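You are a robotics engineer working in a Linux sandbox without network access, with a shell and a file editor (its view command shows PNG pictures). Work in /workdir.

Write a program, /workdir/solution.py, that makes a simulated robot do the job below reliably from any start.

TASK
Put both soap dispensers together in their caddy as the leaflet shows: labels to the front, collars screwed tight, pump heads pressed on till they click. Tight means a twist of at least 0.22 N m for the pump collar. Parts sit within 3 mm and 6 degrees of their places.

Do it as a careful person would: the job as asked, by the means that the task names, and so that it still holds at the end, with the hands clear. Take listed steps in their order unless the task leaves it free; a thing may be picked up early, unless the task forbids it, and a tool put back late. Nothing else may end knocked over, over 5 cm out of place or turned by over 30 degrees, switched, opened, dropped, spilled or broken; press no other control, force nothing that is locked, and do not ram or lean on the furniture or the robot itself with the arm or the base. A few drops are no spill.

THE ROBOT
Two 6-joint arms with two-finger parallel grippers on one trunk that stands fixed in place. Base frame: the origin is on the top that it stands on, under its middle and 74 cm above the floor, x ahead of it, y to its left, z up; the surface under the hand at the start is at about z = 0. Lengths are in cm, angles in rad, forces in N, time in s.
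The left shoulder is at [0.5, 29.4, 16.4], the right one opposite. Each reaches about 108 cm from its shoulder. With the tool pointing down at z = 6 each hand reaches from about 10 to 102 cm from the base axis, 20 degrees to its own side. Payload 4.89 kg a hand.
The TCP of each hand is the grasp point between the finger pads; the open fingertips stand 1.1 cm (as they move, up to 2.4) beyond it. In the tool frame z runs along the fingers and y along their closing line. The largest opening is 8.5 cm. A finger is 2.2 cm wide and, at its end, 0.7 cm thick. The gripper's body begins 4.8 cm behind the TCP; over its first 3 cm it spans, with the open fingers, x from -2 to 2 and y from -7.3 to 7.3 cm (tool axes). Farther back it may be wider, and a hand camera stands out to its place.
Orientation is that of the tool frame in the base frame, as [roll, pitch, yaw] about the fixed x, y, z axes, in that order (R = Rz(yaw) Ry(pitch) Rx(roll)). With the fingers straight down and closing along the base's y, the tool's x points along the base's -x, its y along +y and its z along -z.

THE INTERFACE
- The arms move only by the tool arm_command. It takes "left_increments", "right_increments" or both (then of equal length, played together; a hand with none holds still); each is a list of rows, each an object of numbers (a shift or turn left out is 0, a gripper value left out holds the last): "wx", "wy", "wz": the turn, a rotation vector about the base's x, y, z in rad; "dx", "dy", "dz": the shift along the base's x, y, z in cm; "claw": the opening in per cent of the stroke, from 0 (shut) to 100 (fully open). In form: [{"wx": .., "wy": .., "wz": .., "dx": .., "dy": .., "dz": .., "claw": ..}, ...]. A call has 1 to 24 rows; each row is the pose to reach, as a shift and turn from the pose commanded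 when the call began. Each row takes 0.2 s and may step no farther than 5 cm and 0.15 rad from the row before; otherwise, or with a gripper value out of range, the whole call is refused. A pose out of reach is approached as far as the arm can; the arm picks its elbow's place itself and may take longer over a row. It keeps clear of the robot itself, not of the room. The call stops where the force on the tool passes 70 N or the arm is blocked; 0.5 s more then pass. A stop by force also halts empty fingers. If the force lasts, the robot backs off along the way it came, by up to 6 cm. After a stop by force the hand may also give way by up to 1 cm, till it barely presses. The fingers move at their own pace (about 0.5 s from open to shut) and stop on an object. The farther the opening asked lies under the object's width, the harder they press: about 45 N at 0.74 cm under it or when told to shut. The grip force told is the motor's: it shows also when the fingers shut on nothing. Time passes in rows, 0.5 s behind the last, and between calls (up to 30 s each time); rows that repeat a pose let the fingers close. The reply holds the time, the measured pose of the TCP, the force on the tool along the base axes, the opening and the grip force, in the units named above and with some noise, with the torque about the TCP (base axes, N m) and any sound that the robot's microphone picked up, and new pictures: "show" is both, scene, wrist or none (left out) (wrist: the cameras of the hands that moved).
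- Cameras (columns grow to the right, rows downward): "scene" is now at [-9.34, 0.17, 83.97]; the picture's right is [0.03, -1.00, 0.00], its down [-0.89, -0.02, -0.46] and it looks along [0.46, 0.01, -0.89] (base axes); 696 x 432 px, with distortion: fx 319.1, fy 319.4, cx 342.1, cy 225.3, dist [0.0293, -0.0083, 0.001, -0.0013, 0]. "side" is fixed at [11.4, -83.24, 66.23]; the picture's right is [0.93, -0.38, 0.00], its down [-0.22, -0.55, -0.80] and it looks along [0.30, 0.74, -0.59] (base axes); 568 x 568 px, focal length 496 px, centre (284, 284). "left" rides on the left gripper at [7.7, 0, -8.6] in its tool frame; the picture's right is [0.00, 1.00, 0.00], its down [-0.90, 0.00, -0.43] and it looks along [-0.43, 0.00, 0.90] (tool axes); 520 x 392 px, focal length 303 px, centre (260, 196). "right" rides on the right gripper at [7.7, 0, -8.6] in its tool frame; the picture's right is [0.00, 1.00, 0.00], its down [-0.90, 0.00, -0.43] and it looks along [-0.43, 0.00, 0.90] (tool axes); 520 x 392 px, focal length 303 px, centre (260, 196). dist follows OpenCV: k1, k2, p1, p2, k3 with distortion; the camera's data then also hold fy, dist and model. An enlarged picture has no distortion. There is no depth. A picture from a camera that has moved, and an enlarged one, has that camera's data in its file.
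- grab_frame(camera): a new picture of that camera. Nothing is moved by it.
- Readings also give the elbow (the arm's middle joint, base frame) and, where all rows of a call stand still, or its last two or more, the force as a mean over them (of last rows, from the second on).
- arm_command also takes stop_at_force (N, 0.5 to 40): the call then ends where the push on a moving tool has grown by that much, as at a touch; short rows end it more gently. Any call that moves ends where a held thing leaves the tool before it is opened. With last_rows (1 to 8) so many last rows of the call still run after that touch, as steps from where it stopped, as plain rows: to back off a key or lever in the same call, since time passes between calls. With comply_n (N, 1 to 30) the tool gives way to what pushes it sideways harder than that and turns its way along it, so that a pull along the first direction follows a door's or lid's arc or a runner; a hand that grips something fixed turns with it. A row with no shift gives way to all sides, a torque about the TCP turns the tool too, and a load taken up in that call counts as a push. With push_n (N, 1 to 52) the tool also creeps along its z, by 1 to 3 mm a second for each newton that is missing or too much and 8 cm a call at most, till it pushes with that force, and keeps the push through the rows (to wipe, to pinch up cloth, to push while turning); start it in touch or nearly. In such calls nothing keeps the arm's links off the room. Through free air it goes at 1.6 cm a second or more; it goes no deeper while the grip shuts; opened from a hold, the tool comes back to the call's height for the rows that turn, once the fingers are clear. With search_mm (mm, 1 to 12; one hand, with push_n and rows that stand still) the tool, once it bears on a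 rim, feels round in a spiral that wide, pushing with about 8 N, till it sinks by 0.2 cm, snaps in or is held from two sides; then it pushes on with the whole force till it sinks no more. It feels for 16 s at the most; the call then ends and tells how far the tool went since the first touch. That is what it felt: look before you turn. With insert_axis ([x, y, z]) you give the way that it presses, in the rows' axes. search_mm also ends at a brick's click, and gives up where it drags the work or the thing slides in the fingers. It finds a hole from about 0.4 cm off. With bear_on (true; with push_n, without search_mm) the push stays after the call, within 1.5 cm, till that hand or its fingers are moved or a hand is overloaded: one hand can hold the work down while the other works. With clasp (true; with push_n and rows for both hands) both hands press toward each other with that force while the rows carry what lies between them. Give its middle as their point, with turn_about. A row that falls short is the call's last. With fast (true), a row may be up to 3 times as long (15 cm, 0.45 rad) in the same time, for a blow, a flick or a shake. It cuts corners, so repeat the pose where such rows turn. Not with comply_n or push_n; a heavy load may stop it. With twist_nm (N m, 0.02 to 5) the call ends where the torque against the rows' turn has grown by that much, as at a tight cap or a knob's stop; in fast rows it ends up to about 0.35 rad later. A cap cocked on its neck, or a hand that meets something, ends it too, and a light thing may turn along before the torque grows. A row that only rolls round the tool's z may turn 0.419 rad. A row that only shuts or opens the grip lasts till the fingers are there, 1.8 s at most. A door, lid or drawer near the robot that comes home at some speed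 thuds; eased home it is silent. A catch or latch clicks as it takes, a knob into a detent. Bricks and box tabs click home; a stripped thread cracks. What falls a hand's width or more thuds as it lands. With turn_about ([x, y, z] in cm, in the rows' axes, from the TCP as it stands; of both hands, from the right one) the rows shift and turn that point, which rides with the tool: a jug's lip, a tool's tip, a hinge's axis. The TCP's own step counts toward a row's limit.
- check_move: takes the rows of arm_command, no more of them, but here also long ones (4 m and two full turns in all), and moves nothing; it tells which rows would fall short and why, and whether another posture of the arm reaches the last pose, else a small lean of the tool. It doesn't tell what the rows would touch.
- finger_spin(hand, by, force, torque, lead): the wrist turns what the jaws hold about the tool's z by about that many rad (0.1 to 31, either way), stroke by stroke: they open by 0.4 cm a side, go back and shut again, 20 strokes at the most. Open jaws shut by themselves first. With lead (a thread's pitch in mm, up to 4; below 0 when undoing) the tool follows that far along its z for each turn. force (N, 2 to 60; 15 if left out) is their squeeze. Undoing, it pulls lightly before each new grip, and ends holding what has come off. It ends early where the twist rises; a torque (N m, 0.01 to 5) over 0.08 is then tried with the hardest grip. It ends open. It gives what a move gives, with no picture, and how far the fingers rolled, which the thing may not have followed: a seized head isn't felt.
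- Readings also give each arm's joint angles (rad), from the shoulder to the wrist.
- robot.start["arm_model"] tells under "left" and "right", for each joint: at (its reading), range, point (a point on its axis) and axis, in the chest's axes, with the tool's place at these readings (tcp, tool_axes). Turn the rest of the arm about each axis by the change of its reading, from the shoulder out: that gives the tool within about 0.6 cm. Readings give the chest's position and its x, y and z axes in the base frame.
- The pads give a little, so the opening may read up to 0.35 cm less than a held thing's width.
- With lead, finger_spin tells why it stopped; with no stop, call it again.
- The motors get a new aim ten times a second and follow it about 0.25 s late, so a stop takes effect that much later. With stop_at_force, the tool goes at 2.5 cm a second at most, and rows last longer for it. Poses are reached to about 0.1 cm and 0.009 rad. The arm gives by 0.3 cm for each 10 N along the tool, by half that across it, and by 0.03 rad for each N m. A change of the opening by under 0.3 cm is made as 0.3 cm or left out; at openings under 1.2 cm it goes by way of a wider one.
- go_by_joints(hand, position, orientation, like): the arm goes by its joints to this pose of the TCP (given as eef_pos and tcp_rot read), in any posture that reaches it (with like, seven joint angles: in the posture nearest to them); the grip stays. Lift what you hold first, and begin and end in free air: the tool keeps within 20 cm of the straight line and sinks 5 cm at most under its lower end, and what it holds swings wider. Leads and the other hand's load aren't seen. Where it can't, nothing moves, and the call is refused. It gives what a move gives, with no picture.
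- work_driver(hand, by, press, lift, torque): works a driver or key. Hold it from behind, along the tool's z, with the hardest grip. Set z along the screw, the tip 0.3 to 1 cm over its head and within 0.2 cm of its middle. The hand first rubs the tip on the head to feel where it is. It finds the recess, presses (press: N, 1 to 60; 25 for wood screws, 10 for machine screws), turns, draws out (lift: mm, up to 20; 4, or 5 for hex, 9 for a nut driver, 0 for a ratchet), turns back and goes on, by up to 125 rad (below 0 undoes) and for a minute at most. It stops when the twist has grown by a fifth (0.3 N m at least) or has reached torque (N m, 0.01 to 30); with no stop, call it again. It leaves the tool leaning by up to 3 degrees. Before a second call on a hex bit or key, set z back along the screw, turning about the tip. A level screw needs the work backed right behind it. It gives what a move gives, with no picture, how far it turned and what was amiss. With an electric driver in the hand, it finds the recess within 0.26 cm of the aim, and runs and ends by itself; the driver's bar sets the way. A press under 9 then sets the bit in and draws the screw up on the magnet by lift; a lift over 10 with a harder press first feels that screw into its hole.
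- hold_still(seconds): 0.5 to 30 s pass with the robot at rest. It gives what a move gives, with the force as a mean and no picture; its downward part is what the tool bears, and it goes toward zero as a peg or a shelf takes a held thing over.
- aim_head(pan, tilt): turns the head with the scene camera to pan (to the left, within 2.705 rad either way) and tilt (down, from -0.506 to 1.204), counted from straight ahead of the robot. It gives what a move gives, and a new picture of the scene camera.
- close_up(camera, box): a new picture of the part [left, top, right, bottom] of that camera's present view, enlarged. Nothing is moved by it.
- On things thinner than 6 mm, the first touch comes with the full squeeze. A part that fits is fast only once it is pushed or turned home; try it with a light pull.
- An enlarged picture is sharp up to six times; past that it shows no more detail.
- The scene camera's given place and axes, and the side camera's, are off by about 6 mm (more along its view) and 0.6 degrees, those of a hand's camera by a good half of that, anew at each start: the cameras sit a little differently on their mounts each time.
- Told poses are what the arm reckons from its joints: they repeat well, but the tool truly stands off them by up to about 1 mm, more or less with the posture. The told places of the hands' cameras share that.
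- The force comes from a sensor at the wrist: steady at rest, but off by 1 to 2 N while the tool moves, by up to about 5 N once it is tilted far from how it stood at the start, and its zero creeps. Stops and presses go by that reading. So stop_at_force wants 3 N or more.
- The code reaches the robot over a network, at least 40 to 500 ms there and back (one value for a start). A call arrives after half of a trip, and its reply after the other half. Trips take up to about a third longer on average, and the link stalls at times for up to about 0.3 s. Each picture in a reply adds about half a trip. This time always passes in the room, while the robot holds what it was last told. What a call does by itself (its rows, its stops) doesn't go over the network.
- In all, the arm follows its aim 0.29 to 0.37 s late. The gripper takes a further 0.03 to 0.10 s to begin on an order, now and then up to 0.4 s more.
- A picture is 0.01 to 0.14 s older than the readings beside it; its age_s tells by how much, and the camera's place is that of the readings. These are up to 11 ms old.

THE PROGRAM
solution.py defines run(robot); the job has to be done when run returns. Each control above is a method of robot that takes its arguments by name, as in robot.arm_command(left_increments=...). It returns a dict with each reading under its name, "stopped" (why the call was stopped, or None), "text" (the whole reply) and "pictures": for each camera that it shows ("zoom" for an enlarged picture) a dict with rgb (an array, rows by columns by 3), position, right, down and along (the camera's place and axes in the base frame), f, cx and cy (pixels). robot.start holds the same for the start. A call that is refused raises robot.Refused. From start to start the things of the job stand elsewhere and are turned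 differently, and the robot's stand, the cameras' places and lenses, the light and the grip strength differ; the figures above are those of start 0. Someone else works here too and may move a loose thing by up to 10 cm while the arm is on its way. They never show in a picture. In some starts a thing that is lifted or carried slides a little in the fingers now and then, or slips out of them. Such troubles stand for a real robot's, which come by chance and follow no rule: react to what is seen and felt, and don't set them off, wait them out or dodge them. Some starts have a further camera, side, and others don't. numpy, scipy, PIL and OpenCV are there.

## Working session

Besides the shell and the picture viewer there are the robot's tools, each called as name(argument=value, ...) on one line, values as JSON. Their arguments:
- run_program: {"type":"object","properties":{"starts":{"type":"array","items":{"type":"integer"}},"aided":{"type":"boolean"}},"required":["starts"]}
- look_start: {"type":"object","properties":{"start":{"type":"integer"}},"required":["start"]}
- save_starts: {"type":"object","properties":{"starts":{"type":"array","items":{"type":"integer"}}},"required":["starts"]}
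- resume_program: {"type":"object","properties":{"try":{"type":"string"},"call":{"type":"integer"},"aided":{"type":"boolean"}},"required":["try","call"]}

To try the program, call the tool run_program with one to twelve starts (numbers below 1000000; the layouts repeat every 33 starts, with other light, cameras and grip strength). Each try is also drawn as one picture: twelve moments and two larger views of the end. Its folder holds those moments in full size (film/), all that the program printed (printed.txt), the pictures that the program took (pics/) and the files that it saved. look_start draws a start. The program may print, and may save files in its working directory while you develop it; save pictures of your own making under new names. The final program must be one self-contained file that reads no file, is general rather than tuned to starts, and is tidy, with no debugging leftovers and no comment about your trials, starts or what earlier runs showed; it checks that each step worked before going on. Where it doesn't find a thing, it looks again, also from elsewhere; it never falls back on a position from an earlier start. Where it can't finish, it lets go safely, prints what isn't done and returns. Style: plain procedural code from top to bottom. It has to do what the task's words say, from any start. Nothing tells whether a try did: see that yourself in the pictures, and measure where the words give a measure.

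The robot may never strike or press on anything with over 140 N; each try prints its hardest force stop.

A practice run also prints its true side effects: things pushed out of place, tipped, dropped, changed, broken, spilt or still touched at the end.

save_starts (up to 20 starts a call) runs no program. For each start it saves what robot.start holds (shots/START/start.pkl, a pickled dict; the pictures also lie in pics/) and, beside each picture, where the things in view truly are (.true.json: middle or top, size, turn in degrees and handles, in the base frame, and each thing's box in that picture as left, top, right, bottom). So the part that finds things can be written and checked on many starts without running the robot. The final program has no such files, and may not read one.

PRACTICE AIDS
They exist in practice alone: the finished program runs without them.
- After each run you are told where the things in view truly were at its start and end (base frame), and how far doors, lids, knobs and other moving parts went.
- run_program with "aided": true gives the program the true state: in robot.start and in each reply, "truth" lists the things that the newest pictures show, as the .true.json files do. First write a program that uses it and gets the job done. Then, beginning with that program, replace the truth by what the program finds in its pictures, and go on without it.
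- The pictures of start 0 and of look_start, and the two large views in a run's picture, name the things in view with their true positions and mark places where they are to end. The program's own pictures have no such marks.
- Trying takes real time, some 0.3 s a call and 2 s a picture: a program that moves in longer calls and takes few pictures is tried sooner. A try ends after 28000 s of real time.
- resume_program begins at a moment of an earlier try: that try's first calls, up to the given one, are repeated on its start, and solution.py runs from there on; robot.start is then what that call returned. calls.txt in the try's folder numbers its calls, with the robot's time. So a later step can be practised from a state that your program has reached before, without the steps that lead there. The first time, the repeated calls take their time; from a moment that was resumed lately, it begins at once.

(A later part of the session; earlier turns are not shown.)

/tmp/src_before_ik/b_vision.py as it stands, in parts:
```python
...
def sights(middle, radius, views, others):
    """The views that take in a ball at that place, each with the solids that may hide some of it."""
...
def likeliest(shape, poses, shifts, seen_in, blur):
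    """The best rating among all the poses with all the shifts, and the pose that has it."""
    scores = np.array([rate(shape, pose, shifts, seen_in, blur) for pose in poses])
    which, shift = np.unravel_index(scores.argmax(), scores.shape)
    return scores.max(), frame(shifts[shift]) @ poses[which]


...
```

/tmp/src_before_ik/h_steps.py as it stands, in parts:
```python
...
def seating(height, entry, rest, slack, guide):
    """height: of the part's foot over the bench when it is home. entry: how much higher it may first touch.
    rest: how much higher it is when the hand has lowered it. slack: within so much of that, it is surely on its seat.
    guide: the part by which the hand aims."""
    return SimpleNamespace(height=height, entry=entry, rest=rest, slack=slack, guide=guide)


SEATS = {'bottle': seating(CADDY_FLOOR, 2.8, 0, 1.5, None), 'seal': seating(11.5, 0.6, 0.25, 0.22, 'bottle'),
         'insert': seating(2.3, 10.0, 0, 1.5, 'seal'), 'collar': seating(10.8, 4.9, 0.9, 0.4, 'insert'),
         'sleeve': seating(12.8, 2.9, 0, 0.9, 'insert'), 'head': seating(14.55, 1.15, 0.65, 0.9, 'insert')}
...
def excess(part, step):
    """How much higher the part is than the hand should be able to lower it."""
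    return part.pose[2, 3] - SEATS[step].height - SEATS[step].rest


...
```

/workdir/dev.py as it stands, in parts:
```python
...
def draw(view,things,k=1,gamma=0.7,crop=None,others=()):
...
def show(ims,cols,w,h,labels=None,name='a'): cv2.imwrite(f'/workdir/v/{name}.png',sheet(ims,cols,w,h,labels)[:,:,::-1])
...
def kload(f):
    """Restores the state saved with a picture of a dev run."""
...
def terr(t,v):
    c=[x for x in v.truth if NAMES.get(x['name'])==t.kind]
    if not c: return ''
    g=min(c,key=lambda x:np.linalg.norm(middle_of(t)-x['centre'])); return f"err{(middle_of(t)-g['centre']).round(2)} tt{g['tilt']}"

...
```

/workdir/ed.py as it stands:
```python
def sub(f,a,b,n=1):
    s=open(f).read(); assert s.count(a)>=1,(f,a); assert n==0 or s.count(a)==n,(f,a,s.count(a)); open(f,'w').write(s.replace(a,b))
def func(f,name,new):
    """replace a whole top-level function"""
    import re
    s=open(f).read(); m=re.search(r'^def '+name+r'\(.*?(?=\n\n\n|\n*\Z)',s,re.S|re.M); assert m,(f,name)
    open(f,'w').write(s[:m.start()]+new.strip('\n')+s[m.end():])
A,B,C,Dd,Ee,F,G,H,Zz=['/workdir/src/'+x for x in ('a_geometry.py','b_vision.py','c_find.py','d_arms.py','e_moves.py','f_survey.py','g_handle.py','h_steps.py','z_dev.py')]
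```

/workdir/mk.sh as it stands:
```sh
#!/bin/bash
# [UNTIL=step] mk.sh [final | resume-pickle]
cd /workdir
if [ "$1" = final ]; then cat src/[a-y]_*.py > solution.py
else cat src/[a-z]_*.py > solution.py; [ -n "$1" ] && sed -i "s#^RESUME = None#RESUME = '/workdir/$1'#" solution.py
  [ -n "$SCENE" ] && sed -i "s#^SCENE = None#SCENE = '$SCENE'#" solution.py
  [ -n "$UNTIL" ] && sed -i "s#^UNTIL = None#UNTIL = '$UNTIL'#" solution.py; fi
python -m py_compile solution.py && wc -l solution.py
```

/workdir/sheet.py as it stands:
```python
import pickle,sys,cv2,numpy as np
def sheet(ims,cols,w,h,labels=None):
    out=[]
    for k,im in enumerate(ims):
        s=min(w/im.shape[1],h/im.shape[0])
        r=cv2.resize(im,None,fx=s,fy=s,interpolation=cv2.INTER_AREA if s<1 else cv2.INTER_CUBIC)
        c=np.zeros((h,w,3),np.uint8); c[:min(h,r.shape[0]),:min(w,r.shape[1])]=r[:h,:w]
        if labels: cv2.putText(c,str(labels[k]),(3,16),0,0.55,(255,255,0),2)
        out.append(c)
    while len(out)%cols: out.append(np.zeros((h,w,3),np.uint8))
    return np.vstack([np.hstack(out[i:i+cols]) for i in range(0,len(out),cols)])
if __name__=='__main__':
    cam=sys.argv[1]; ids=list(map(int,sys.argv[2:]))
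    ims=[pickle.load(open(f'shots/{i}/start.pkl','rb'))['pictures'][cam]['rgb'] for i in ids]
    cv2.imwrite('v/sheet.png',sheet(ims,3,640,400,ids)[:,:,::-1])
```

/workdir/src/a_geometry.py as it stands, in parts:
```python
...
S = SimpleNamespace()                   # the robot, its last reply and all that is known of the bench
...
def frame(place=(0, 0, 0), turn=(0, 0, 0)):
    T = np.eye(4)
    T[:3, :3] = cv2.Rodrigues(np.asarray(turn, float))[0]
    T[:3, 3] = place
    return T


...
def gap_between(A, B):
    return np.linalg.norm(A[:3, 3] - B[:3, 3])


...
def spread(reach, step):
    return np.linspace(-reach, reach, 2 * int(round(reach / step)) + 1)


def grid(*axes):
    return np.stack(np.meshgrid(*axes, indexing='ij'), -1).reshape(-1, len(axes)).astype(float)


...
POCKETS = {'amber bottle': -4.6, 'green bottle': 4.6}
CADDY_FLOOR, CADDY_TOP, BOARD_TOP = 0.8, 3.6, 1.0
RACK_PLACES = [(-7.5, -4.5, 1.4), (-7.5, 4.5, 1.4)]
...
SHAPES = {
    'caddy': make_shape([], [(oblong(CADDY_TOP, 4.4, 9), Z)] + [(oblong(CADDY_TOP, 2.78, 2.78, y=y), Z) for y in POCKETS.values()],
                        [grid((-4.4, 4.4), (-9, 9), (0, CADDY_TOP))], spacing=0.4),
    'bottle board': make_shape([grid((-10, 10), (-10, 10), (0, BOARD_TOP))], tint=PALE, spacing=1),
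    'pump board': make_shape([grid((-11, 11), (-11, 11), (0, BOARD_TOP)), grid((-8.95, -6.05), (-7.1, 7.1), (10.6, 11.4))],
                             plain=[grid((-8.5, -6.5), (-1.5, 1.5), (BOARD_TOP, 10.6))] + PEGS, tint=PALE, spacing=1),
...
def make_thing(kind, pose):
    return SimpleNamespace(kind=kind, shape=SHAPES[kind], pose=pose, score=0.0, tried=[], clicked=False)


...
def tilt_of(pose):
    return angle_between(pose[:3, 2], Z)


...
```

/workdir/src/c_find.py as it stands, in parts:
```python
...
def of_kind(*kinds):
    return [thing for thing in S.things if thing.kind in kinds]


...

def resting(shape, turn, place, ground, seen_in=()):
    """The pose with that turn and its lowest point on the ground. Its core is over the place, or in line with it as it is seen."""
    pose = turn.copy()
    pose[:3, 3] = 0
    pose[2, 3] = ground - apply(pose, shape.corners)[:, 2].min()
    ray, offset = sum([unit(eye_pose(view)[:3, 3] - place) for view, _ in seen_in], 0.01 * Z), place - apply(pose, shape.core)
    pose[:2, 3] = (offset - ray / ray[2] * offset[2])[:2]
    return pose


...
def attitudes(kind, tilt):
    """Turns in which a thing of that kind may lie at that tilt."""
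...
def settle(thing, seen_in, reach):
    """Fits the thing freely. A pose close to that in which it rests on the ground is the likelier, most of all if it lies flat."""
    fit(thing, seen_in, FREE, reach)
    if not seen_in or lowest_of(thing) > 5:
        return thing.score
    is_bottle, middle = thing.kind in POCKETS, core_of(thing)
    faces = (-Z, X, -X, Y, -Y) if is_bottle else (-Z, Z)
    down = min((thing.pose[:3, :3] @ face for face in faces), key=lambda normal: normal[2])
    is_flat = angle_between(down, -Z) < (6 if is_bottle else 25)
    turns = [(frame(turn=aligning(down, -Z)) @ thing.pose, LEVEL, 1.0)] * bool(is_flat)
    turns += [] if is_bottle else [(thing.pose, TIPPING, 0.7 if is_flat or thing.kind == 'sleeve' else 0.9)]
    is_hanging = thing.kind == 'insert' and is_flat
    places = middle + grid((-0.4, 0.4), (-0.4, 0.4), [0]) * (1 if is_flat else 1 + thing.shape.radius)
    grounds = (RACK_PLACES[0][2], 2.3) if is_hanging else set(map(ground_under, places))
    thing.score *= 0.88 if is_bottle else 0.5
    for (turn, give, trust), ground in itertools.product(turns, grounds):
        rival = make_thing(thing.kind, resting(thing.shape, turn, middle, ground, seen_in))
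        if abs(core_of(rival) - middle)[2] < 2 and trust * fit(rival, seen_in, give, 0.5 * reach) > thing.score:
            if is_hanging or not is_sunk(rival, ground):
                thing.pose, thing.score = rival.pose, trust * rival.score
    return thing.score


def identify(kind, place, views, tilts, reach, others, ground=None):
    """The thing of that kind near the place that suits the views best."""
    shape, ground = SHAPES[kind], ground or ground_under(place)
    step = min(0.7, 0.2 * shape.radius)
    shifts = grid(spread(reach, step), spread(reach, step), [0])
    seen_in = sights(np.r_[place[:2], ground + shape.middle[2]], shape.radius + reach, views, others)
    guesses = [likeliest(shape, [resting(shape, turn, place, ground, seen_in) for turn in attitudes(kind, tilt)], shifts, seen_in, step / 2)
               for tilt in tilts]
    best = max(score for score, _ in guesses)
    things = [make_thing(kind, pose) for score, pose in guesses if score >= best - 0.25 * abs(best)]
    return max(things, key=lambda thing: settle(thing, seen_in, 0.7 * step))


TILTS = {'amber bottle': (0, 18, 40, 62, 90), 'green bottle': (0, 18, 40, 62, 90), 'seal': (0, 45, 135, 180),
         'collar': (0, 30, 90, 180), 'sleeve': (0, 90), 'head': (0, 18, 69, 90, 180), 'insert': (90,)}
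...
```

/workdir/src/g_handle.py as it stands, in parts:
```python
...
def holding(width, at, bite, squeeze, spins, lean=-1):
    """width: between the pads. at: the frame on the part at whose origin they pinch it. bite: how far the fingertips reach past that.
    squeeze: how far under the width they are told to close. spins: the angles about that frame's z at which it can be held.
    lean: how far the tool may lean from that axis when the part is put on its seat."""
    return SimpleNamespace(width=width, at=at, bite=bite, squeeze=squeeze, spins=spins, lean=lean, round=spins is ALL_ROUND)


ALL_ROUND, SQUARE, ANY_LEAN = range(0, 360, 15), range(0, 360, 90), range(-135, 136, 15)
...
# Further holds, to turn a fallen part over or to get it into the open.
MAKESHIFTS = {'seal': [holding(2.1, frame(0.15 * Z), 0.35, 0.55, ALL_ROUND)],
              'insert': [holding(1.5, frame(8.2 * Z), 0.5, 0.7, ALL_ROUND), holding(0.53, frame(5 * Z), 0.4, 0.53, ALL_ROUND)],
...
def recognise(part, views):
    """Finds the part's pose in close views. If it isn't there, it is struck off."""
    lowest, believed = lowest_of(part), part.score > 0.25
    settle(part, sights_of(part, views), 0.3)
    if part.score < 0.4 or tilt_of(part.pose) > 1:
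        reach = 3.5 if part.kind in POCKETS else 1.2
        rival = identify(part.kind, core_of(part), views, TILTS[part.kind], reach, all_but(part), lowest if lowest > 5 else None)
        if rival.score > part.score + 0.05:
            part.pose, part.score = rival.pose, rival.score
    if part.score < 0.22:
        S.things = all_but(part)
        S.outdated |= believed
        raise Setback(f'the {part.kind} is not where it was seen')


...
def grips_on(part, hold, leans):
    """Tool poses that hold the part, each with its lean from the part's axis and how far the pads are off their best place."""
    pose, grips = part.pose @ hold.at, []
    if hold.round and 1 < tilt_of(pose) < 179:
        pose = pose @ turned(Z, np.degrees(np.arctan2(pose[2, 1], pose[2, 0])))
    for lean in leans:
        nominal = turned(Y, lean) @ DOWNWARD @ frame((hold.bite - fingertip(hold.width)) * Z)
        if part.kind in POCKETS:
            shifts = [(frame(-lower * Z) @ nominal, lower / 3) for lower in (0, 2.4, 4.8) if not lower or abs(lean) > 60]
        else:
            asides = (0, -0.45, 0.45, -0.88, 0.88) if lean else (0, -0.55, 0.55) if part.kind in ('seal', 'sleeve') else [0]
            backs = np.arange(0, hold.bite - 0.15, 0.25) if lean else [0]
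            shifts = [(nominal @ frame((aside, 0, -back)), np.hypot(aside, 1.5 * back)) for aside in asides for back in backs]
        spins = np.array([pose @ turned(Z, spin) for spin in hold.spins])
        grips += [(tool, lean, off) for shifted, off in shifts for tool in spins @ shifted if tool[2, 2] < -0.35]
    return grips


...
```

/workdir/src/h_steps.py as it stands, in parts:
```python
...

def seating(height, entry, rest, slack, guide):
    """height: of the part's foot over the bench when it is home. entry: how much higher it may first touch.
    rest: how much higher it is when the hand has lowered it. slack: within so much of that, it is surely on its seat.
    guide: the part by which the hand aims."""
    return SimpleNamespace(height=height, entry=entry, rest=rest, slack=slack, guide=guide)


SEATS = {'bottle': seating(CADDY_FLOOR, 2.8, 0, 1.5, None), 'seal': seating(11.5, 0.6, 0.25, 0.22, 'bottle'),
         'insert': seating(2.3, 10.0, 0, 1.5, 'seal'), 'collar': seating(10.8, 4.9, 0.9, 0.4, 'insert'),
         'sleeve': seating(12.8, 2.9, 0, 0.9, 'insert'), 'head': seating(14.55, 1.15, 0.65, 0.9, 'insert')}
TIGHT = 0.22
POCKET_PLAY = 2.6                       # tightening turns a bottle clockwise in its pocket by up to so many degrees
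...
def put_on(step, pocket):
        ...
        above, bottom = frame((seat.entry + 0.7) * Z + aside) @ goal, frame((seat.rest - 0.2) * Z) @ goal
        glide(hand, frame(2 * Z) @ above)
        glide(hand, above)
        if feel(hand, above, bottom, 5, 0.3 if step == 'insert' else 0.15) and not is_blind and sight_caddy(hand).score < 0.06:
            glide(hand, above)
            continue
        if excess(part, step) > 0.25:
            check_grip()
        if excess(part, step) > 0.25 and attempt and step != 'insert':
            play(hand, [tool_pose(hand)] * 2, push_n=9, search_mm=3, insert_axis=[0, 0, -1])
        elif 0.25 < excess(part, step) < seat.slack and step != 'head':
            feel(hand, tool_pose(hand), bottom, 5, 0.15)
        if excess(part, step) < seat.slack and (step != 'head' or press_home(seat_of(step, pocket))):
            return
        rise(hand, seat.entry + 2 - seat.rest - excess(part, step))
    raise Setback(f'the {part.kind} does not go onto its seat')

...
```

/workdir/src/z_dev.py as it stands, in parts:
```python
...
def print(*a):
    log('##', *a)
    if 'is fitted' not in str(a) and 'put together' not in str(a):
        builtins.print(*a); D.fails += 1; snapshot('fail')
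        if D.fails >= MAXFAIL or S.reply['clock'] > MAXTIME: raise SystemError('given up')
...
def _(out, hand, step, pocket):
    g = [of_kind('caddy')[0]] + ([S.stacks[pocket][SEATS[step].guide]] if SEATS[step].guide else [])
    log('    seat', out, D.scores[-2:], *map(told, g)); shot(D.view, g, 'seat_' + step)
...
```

```bash
cd /workdir; cat > /tmp/e.py <<'EOF'
import sys; sys.path.insert(0,'/workdir')
from ed import *
sub(H,'''def seating(height, entry, rest, slack, guide):''','''def seating(height, entry, rest, slack, guide, plain_tries):''')
sub(H,'''    guide: the part by which the hand aims."""
    return SimpleNamespace(height=height, entry=entry, rest=rest, slack=slack, guide=guide)
''','''    guide: the part by which the hand aims. plain_tries: how often it aims anew before it feels round for the way in."""
    return SimpleNamespace(height=height, entry=entry, rest=rest, slack=slack, guide=guide, plain_tries=plain_tries)
''')
sub(H,'''SEATS = {'bottle': seating(CADDY_FLOOR, 2.8, 0, 1.5, None), 'seal': seating(11.5, 0.6, 0.25, 0.22, 'bottle'),
         'insert': seating(2.3, 10.0, 0, 1.5, 'seal'), 'collar': seating(10.8, 4.9, 0.9, 0.4, 'insert'),
         'sleeve': seating(12.8, 2.9, 0, 0.9, 'insert'), 'head': seating(14.55, 1.15, 0.65, 0.9, 'insert')}
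''','''SEATS = {'bottle': seating(CADDY_FLOOR, 2.8, 0, 1.5, None, 1),
         'seal': seating(11.5, 0.6, 0.25, 0.22, 'bottle', 1),
         'insert': seating(2.3, 10.0, 0, 1.5, 'seal', 3),
         'collar': seating(10.8, 4.9, 0.9, 0.4, 'insert', 0),
         'sleeve': seating(12.8, 2.9, 0, 0.9, 'insert', 0),
         'head': seating(14.55, 1.15, 0.65, 0.9, 'insert', 1)}
''')
sub(H,'''        if excess(part, step) > 0.25 and attempt and step != 'insert':''','''        if excess(part, step) > 0.25 and attempt >= seat.plain_tries:''')
sub(G,'''        if part.kind in POCKETS:
            shifts = [(frame(-lower * Z) @ nominal, lower / 3) for lower in (0, 2.4, 4.8) if not lower or abs(lean) > 60]
''','''        if part.kind in POCKETS:
            lowers, backs = ((0, 2.4, 4.8), (0, 1.2)) if abs(lean) > 60 else ([0], [0])
            shifts = [(frame(-lower * Z) @ nominal @ frame(-back * Z), lower / 3 + 2 * back) for lower in lowers for back in backs]
''')
sub(G,'''MAKESHIFTS = {'seal':''','''MAKESHIFTS = {**{kind: [holding(2.8, frame(10.8 * Z), 0.8, 0.8, ALL_ROUND)] for kind in POCKETS},
              'seal':''')
sub(Zz,'''([S.stacks[pocket][SEATS[step].guide]] if SEATS[step].guide else [])''','''([S.stacks[pocket][SEATS[step].guide]] if SEATS[step].guide in S.stacks[pocket] else [])''')
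EOF
python /tmp/e.py; grep -B3 -A3 "is not where" runs/030_start358/log.txt | cut -c1-200; grep "seal" runs/030_start358/log.txt | head -8 | cut -c1-200; ./mk.sh runs/030_start356/fail/0169.pkl; cat runs/030_start356/calls.txt | sed -n 165,172p
```

```text
201 348s L travel<reach_one<inspect<grasp n12  p[40.36 -7.   10.43] tilt37 yaw-176 gap8.50 g0 F[-0.4  0.2  1. ]  
202 L close_up look<inspect<grasp<fetch
    recognise seal 0.06 at[ 39.64 -14.13   0.8 ] tilt180.0 yaw-179 err[ 10.14 -14.13 -11.5 ] truetilt0 dyaw113
## 348 s: the seal is not where it was seen
204 354s L travel<reach_one<inspect<grasp n20  p[27.49 22.86 22.01] tilt42 yaw-106 gap8.50 g0 F[ 2.2  0.1 -0.8]  
205 356s L travel<reach_one<inspect<grasp n3  p[27.41 22.83 11.97] tilt43 yaw-106 gap8.50 g0 F[ 1.2 -0.4 -0.3]  
206 L close_up look<inspect<grasp<fetch
208 360s L travel<reach_one<inspect<grasp n16  p[22.64 21.35 12.05] tilt37 yaw4 gap8.50 g0 F[ 2.1  0.5 -1. ]  
209 L close_up look<inspect<grasp<fetch
    recognise seal 0.11 at[23.32 28.36  1.81] tilt51.7 yaw91 err[ 0.12 -0.82  1.06] truetilt55 dyaw1
## 360 s: the seal is not where it was seen
211 366s L park<travel<overview<survey n14  p[40.02 46.06 41.95] tilt0 yaw-0 gap8.50 g0 F[0.6 0.9 0.4]  
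213 369s R travel<overview<survey<next_part n11  p[32.98 -9.92 35.18] tilt22 yaw-1 gap8.50 g0 F[-0.4  0.2 -1.5]  
214 R grab_frame look<overview<survey<next_part
     seal 0.49 at[13.14  8.26  0.  ] tilt0.0 yaw-0 err[-0.06 -0.04  0.  ] truetilt0 dyaw-72
     seal 0.20 at[ 39.69 -14.14   0.8 ] tilt180.0 yaw-178 err[ 26.49 -22.44   0.  ] truetilt0 dyaw110
    spare seal 0.16 at[23.32 28.28  1.7 ] tilt42.1 yaw91 err[ 0.12 -0.95  1.  ] truetilt55 dyaw1
===== install [('seal', 'amber bottle')] call 174 cpu 57 real 642
    recognise seal 0.64 at[13.12  8.25  0.  ] tilt0.0 yaw0 err[-0.08 -0.05  0.  ] truetilt0 dyaw-72
    grip [ 0.47 -0.06  2.71] axis [ 0.  0. -1.] seal 0.28 at[29.09  1.77 19.13] tilt0.2 yaw13 err[-0.11 -0.12  0.03] truetilt0 dyaw-71
    home True [-0.04 -0.02  0.01] seal 0.69 at[29.41 -0.09 11.51] tilt0.0 yaw163 err[-0.09 -0.09  0.01] truetilt0 dyaw95
## 336 s: the seal is fitted (amber bottle)
1915 solution.py
165 297.3 s arm_command
166 297.5 s close_up
167 300.6 s check_move
168 304.2 s arm_command
169 304.4 s close_up
170 309.5 s check_move
171 313.4 s arm_command
172 313.5 s close_up
```

```bash
cd /workdir; awk '/360 s: the seal/{f=1} f' runs/030_start358/log.txt | grep -v "grab_frame\|overview" | grep "seal\|##" | head -30 | cut -c1-200; ls runs/030_start358/d | grep -A6 0209; cat > /tmp/t.py <<'EOF'
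import sys; sys.path.insert(0,'/workdir')
from dev import *
v1=kload('runs/030_start358/k/0206.pkl'); v2=kload('runs/030_start358/k/0209.pkl')
s=[t for t in S.things if t.kind=='seal' and gap_between(t.pose,frame((23,28,1)))<3][0]
print([ (t['name'],t['centre'],t['tilt'],t['yaw']) for t in v2.truth if 'seal' in t['name'] or 'board' in t['name']])
show([draw(v,[s]+of_kind('bottle board')) for v in (v1,v2)],2,700,530)
EOF
OPENBLAS_NUM_THREADS=1 python /tmp/t.py
```

```text
## 360 s: the seal is not where it was seen
     seal 0.69 at[29.53 -0.06 11.5 ] tilt0.0 yaw163 err[ 0.03 -0.06  0.  ] truetilt0 dyaw95
     seal 0.29 at[23.09 29.17  0.89] tilt57.7 yaw92 err[-0.14  0.01  0.1 ] truetilt55 dyaw2
    spare seal 0.21 at[ 39.68 -14.26   0.8 ] tilt180.0 yaw180 err[ 10.18 -14.26 -11.5 ] truetilt0 dyaw112
    spare seal 0.16 at[ 11.57 -62.13   0.89] tilt58.3 yaw146 err[-18.27 -62.12 -10.8 ] truetilt0 dyaw78
    recognise seal 0.37 at[23.13 29.08  0.88] tilt56.9 yaw94 err[-0.07 -0.09  0.1 ] truetilt55 dyaw4
    recognise seal 0.44 at[23.12 29.1   0.86] tilt55.7 yaw96 err[-0.08 -0.07  0.09] truetilt55 dyaw6
    grip [-0.94 -0.05  2.6 ] axis [ 0.87 -0.   -0.5 ] seal 0.25 at[23.9  28.98  5.75] tilt55.7 yaw96 err[-0.09  0.01  0.08] truetilt55 dyaw6
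    recognise seal 0.63 at[17.86  2.97  0.  ] tilt0.0 yaw-130 err[-0.14 -0.03  0.  ] truetilt0 dyaw4
    grip [ 0.11 -0.06  2.65] axis [ 0.  0. -1.] seal 0.43 at[28.23 -7.49 19.07] tilt0.2 yaw-122 err[-0.17  0.01 -0.03] truetilt0 dyaw4
    grip [ 0.12 -0.06  2.63] axis [ 0.  0. -1.] seal 0.52 at[26.66 -8.99 12.11] tilt0.5 yaw-123 err[-0.14  0.01  0.01] truetilt0 dyaw4
    grip [ 0.12 -0.06  2.63] axis [ 0.  0. -1.] seal 0.46 at[28.08 -7.46 19.14] tilt0.2 yaw-122 err[-0.12  0.04  0.04] truetilt1 dyaw4
    grip [ 0.13 -0.06  2.62] axis [ 0.  0. -1.] seal 0.46 at[28.11 -7.57 19.12] tilt0.1 yaw-123 err[-0.2   0.03  0.02] truetilt1 dyaw4
    home True [-0.04  0.02  0.01] seal 0.65 at[26.65 -8.85 11.51] tilt0.0 yaw163 err[-0.15 -0.05  0.01] truetilt0 dyaw-68
## 497 s: the seal is fitted (green bottle)
    seat True [0.57, 0.65] caddy 0.51 at[28.21 -4.37 -0.  ] tilt0.0 yaw163 err[-0.09  0.02 -0.  ] truetilt0 dyaw-0 seal 0.69 at[29.51  0.01 11.5 ] tilt0.0 yaw163 err[0.01 0.01 0.  ] truetilt0 dyaw95
## 534 s: the insert is fitted (amber bottle)
    seat True [0.46, 0.67] caddy 0.51 at[28.21 -4.37 -0.  ] tilt0.0 yaw163 err[-0.09  0.02 -0.  ] truetilt0 dyaw-0 seal 0.65 at[26.77 -8.75 11.5 ] tilt0.0 yaw163 err[-0.03  0.05 -0.  ] truetilt0 dyaw-
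## 568 s: the insert is fitted (green bottle)
## 732 s: the collar is fitted (amber bottle)
## 898 s: the collar is fitted (green bottle)
## 939 s: the sleeve is fitted (amber bottle)
## 970 s: the sleeve is fitted (green bottle)
## 1010 s: the head is fitted (amber bottle)
## 1045 s: the head is fitted (green bottle)
## Both dispensers are put together.
0209_rec_seal.jpg
0231_survey0.jpg
0231_survey1.jpg
0231_survey2.jpg
0231_survey3.jpg
0231_survey4.jpg
0231_survey5.jpg
[('neck seal', [29.5, 0.0, 11.9], 0, 158.0), ('neck seal', [23.2, 29.5, 1.0], 55, -180.0), ('bottle board', [30.0, 19.0, 0.7], 0, -90.0)]
```

View /workdir/v/a.png

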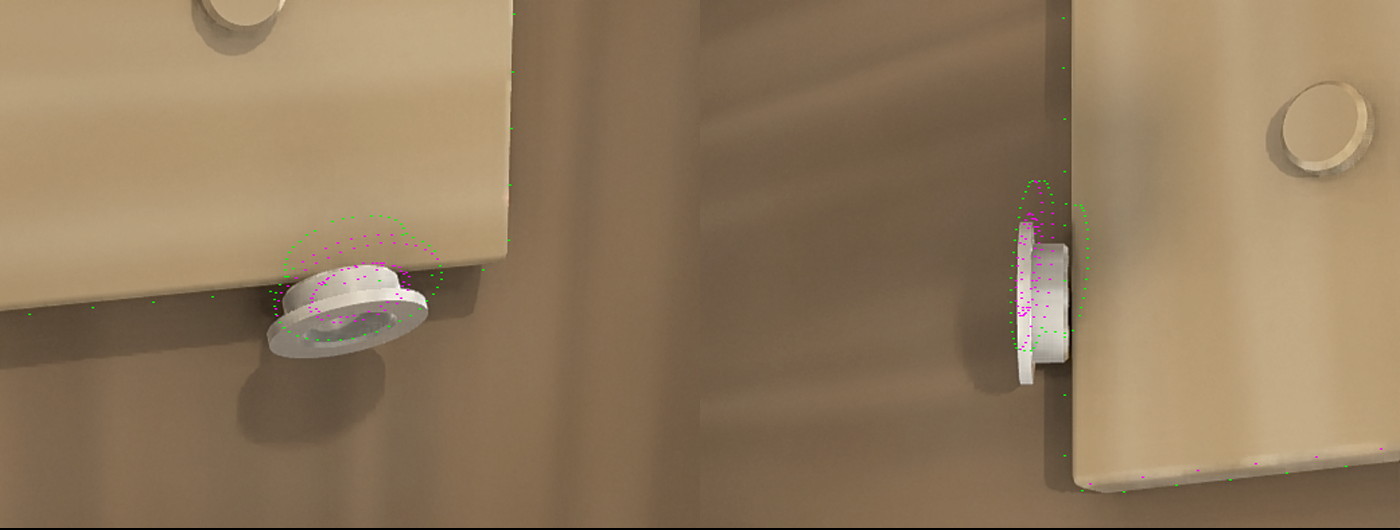

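```bash
cd /workdir; cat > /tmp/e.py <<'EOF'
import sys; sys.path.insert(0,'/workdir')
from ed import *
sub(C,'''def resting(shape,''','''def grounds_near(place, reach):
    return set(map(ground_under, place + grid((-reach, reach), (-reach, reach), [0])))


def resting(shape,''')
sub(C,'''    places = middle + grid((-0.4, 0.4), (-0.4, 0.4), [0]) * (1 if is_flat else 1 + thing.shape.radius)
    grounds = (RACK_PLACES[0][2], 2.3) if is_hanging else set(map(ground_under, places))
''','''    grounds = (RACK_PLACES[0][2], 2.3) if is_hanging else grounds_near(middle, 0.4 if is_flat else 0.4 + 0.4 * thing.shape.radius)
''')
func(C,'identify','''
def identify(kind, place, views, tilts, reach, others, ground=None):
    """The thing of that kind near the place that suits the views best."""
    shape, step = SHAPES[kind], min(0.7, 0.2 * SHAPES[kind].radius)
    shifts, guesses = grid(spread(reach, step), spread(reach, step), [0]), []
    for level in [ground] if ground else grounds_near(place, min(reach, 1.2)):
        seen_in = sights(np.r_[place[:2], level + shape.middle[2]], shape.radius + reach, views, others)
        for tilt in tilts:
            poses = [resting(shape, turn, place, level, seen_in) for turn in attitudes(kind, tilt)]
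            guesses.append((*likeliest(shape, poses, shifts, seen_in, step / 2), seen_in))
    best = max(score for score, _, _ in guesses)
    things = [(make_thing(kind, pose), seen_in) for score, pose, seen_in in guesses if score >= best - 0.25 * abs(best)]
    return max(things, key=lambda entry: settle(*entry, 0.7 * step))[0]
''')
EOF
python /tmp/e.py; cat > /tmp/t.py <<'EOF'
import sys; sys.path.insert(0,'/workdir')
from dev import *
v1=kload('runs/030_start358/k/0206.pkl'); v2=kload('runs/030_start358/k/0209.pkl')
s=[t for t in S.things if t.kind=='seal' and gap_between(t.pose,frame((23,28,1)))<3][0]
t0=time.time(); recognise(s,[v1,v2]); print(s.score,tilt_of(s.pose),terr(s,v2),time.time()-t0)
EOF
OPENBLAS_NUM_THREADS=1 python /tmp/t.py; cat t_sv.py | head -50
```

```text
0.3243186748840133 53.798814089802704 err[-0.09 -0.13  0.09] tt55 1.0506999492645264
import sys; sys.path.insert(0,'/workdir')
from sv import *
for name,views,truth,allt in surveys(*sys.argv[1:]):
    out=[]; t0=time.process_time()
    for kind,total in STOCK.items():
        count = total - len(of_kind(kind))
        found = [thing for thing in find_parts(kind, views, count) if thing.score > 0.13] if count else []
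        S.things += found[:count]; o=''
        tr=[t for t in truth if NAMES[t['name']]==kind]; bad=0; n=0
        for i,f in enumerate(found[:count+1]):
            e=[np.linalg.norm(middle_of(f)-t['centre']) for t in tr]
            if e and min(e)<1.2:
                t=tr[np.argmin(e)]; n+=i<count; dt=abs(tilt_of(f.pose)-(t['tilt'] or 0)); dt=min(dt,abs(180-dt)) if kind=='sleeve' else dt
                o+=f"{f.score*100:2.0f}"+(f"(e{min(e):.1f} dt{dt:.0f})" if min(e)>0.35 or dt>8 else '')+' '
            else: o+=f"F{f.score*100:2.0f} "
        if count: out.append(f"{kind[:2]}{'' if n==count else '!!'} {o}")
    print(f'{name:15s}','| '.join(out),f'{time.process_time()-t0:.0f}s',flush=True)
```

```bash
cd /workdir; cat sv.py | head -40; UNTIL=seal ./mk.sh runs/030_start356/fail/0169.pkl; (OPENBLAS_NUM_THREADS=1 python t_sv.py 'runs/030_*' > o1.txt 2>&1 &) 
```

```text
"""survey test data: every survey of the aided runs"""
import sys; sys.path.insert(0,'/workdir')
from dev import *
import re
def surveys(pat='runs/02[3-9]_*',first_only=False):
    for d in sorted(glob.glob(pat)):
        if not os.path.exists(d+'/k'): continue
        L=open(d+'/log.txt').read().split('\n'); groups=[]; cur=[]
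        for l in L:
            m=re.match(r'(\d+) [LR] grab_frame look<overview',l)
            if m: cur.append(int(m.group(1)))
            elif l.startswith('    cpu') and cur: groups.append(cur); cur=[]
        ks=sorted(int(os.path.basename(f)[:4]) for f in glob.glob(d+'/k/*.pkl'))
        for gi,g in enumerate(groups[:1] if first_only else groups):
            later=[k for k in ks if k>g[-1] and 'calibrate' not in pickle.load(open(f'{d}/k/{k:04d}.pkl','rb'))['why']]
            if not later: continue
            views=[kload(f'{d}/k/{k:04d}.pkl') for k in g]
            p=pickle.load(open(f'{d}/k/{later[0]:04d}.pkl','rb')); kload(f'{d}/k/{later[0]:04d}.pkl')
            fitted=[t for t,x in zip(S.things,p['things']) if x[3]]
            S.stacks={'amber bottle':dict(enumerate(fitted)),'green bottle':{}}
            allthings=list(S.things); S.things=[t for t in S.things if t.kind not in STOCK or is_fitted(t)]
            truth=[]
            for v in views:
                for t in v.truth:
                    if NAMES.get(t['name']) in STOCK and not any(t['name']==o['name'] and np.linalg.norm(np.subtract(t['centre'],o['centre']))<0.3 for o in truth):
                        if not any(f.kind==NAMES[t['name']] and np.linalg.norm(middle_of(f)-t['centre'])<1 for f in fitted): truth.append(t)
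            yield f'{d[5:]}#{gi}',views,truth,allthings
1919 solution.py
```

resume_program(try="030_start356", call=169, aided=true)

```text
start 356: the program ran to its end; ended at 642 s after 166 calls; force stops 0; side effects: none; picture: runs/031_start356/film.png
truly, at the start (base frame, cm): soap caddy middle [31.8, 9.2, 1.8], turned -79.0 degrees; hand soap bottle middle [22.0, 28.4, 6.2], turned -25.0 degrees; neck seal middle [36.3, 56.0, 0.4], turned 81.0 degrees; pump insert middle [43.5, -10.5, 8.1], turned -90.0 degrees; stem sleeve middle [19.8, 3.4, 0.6], turned -172.0 degrees; dish soap bottle middle [45.2, 52.3, 2.7], turned 169.0 degrees; neck seal middle [15.9, 14.3, 0.4], turned 118.0 degrees; pump insert middle [43.5, -19.5, 8.1], turned -90.0 degrees; stem sleeve middle [43.8, -1.1, 0.6], turned 102.0 degrees; pump collar middle [28.0, -7.0, 2.0], turned -90.0 degrees; pump head middle [34.2, -10.1, 2.1], turned -18.0 degrees; pump collar middle [28.0, -23.0, 2.0], turned -90.0 degrees; pump head middle [34.6, -19.5, 2.1], turned -90.0 degrees; leaflet middle [57.0, 10.0, 13.3], turned -90.0 degrees; bottle board middle [35.2, 32.7, 0.7], turned -89.0 degrees; pump board middle [36.0, -15.0, 5.7], turned -90.0 degrees
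truly, at the end (base frame, cm): soap caddy middle [31.8, 9.2, 1.8], turned -79.0 degrees; hand soap bottle middle [30.9, 13.7, 6.5], turned -79.0 degrees; neck seal middle [36.3, 56.0, 0.4], turned 81.0 degrees; pump insert middle [43.5, -10.5, 8.1], turned -90.0 degrees; stem sleeve middle [19.8, 3.4, 0.6], turned -172.0 degrees; dish soap bottle middle [32.7, 4.6, 6.5], turned -78.0 degrees; neck seal middle [15.9, 14.3, 0.4], turned 118.0 degrees; pump insert middle [43.5, -19.5, 8.1], turned -90.0 degrees; stem sleeve middle [43.8, -1.1, 0.6], turned 102.0 degrees; pump collar middle [28.0, -7.0, 2.0], turned -90.0 degrees; pump head middle [34.2, -10.1, 2.1], turned -18.0 degrees; pump collar middle [28.0, -23.0, 2.0], turned -90.0 degrees; pump head middle [34.6, -19.5, 2.1], turned -90.0 degrees; pump board middle [36.0, -15.0, 5.7], turned -90.0 degrees; leaflet middle [57.0, 10.0, 13.3], turned -90.0 degrees; bottle board middle [35.2, 32.7, 0.7], turned -89.0 degrees
396 s: the green bottle is not where it was seen
494 s: the green bottle slipped out of the fingers
```

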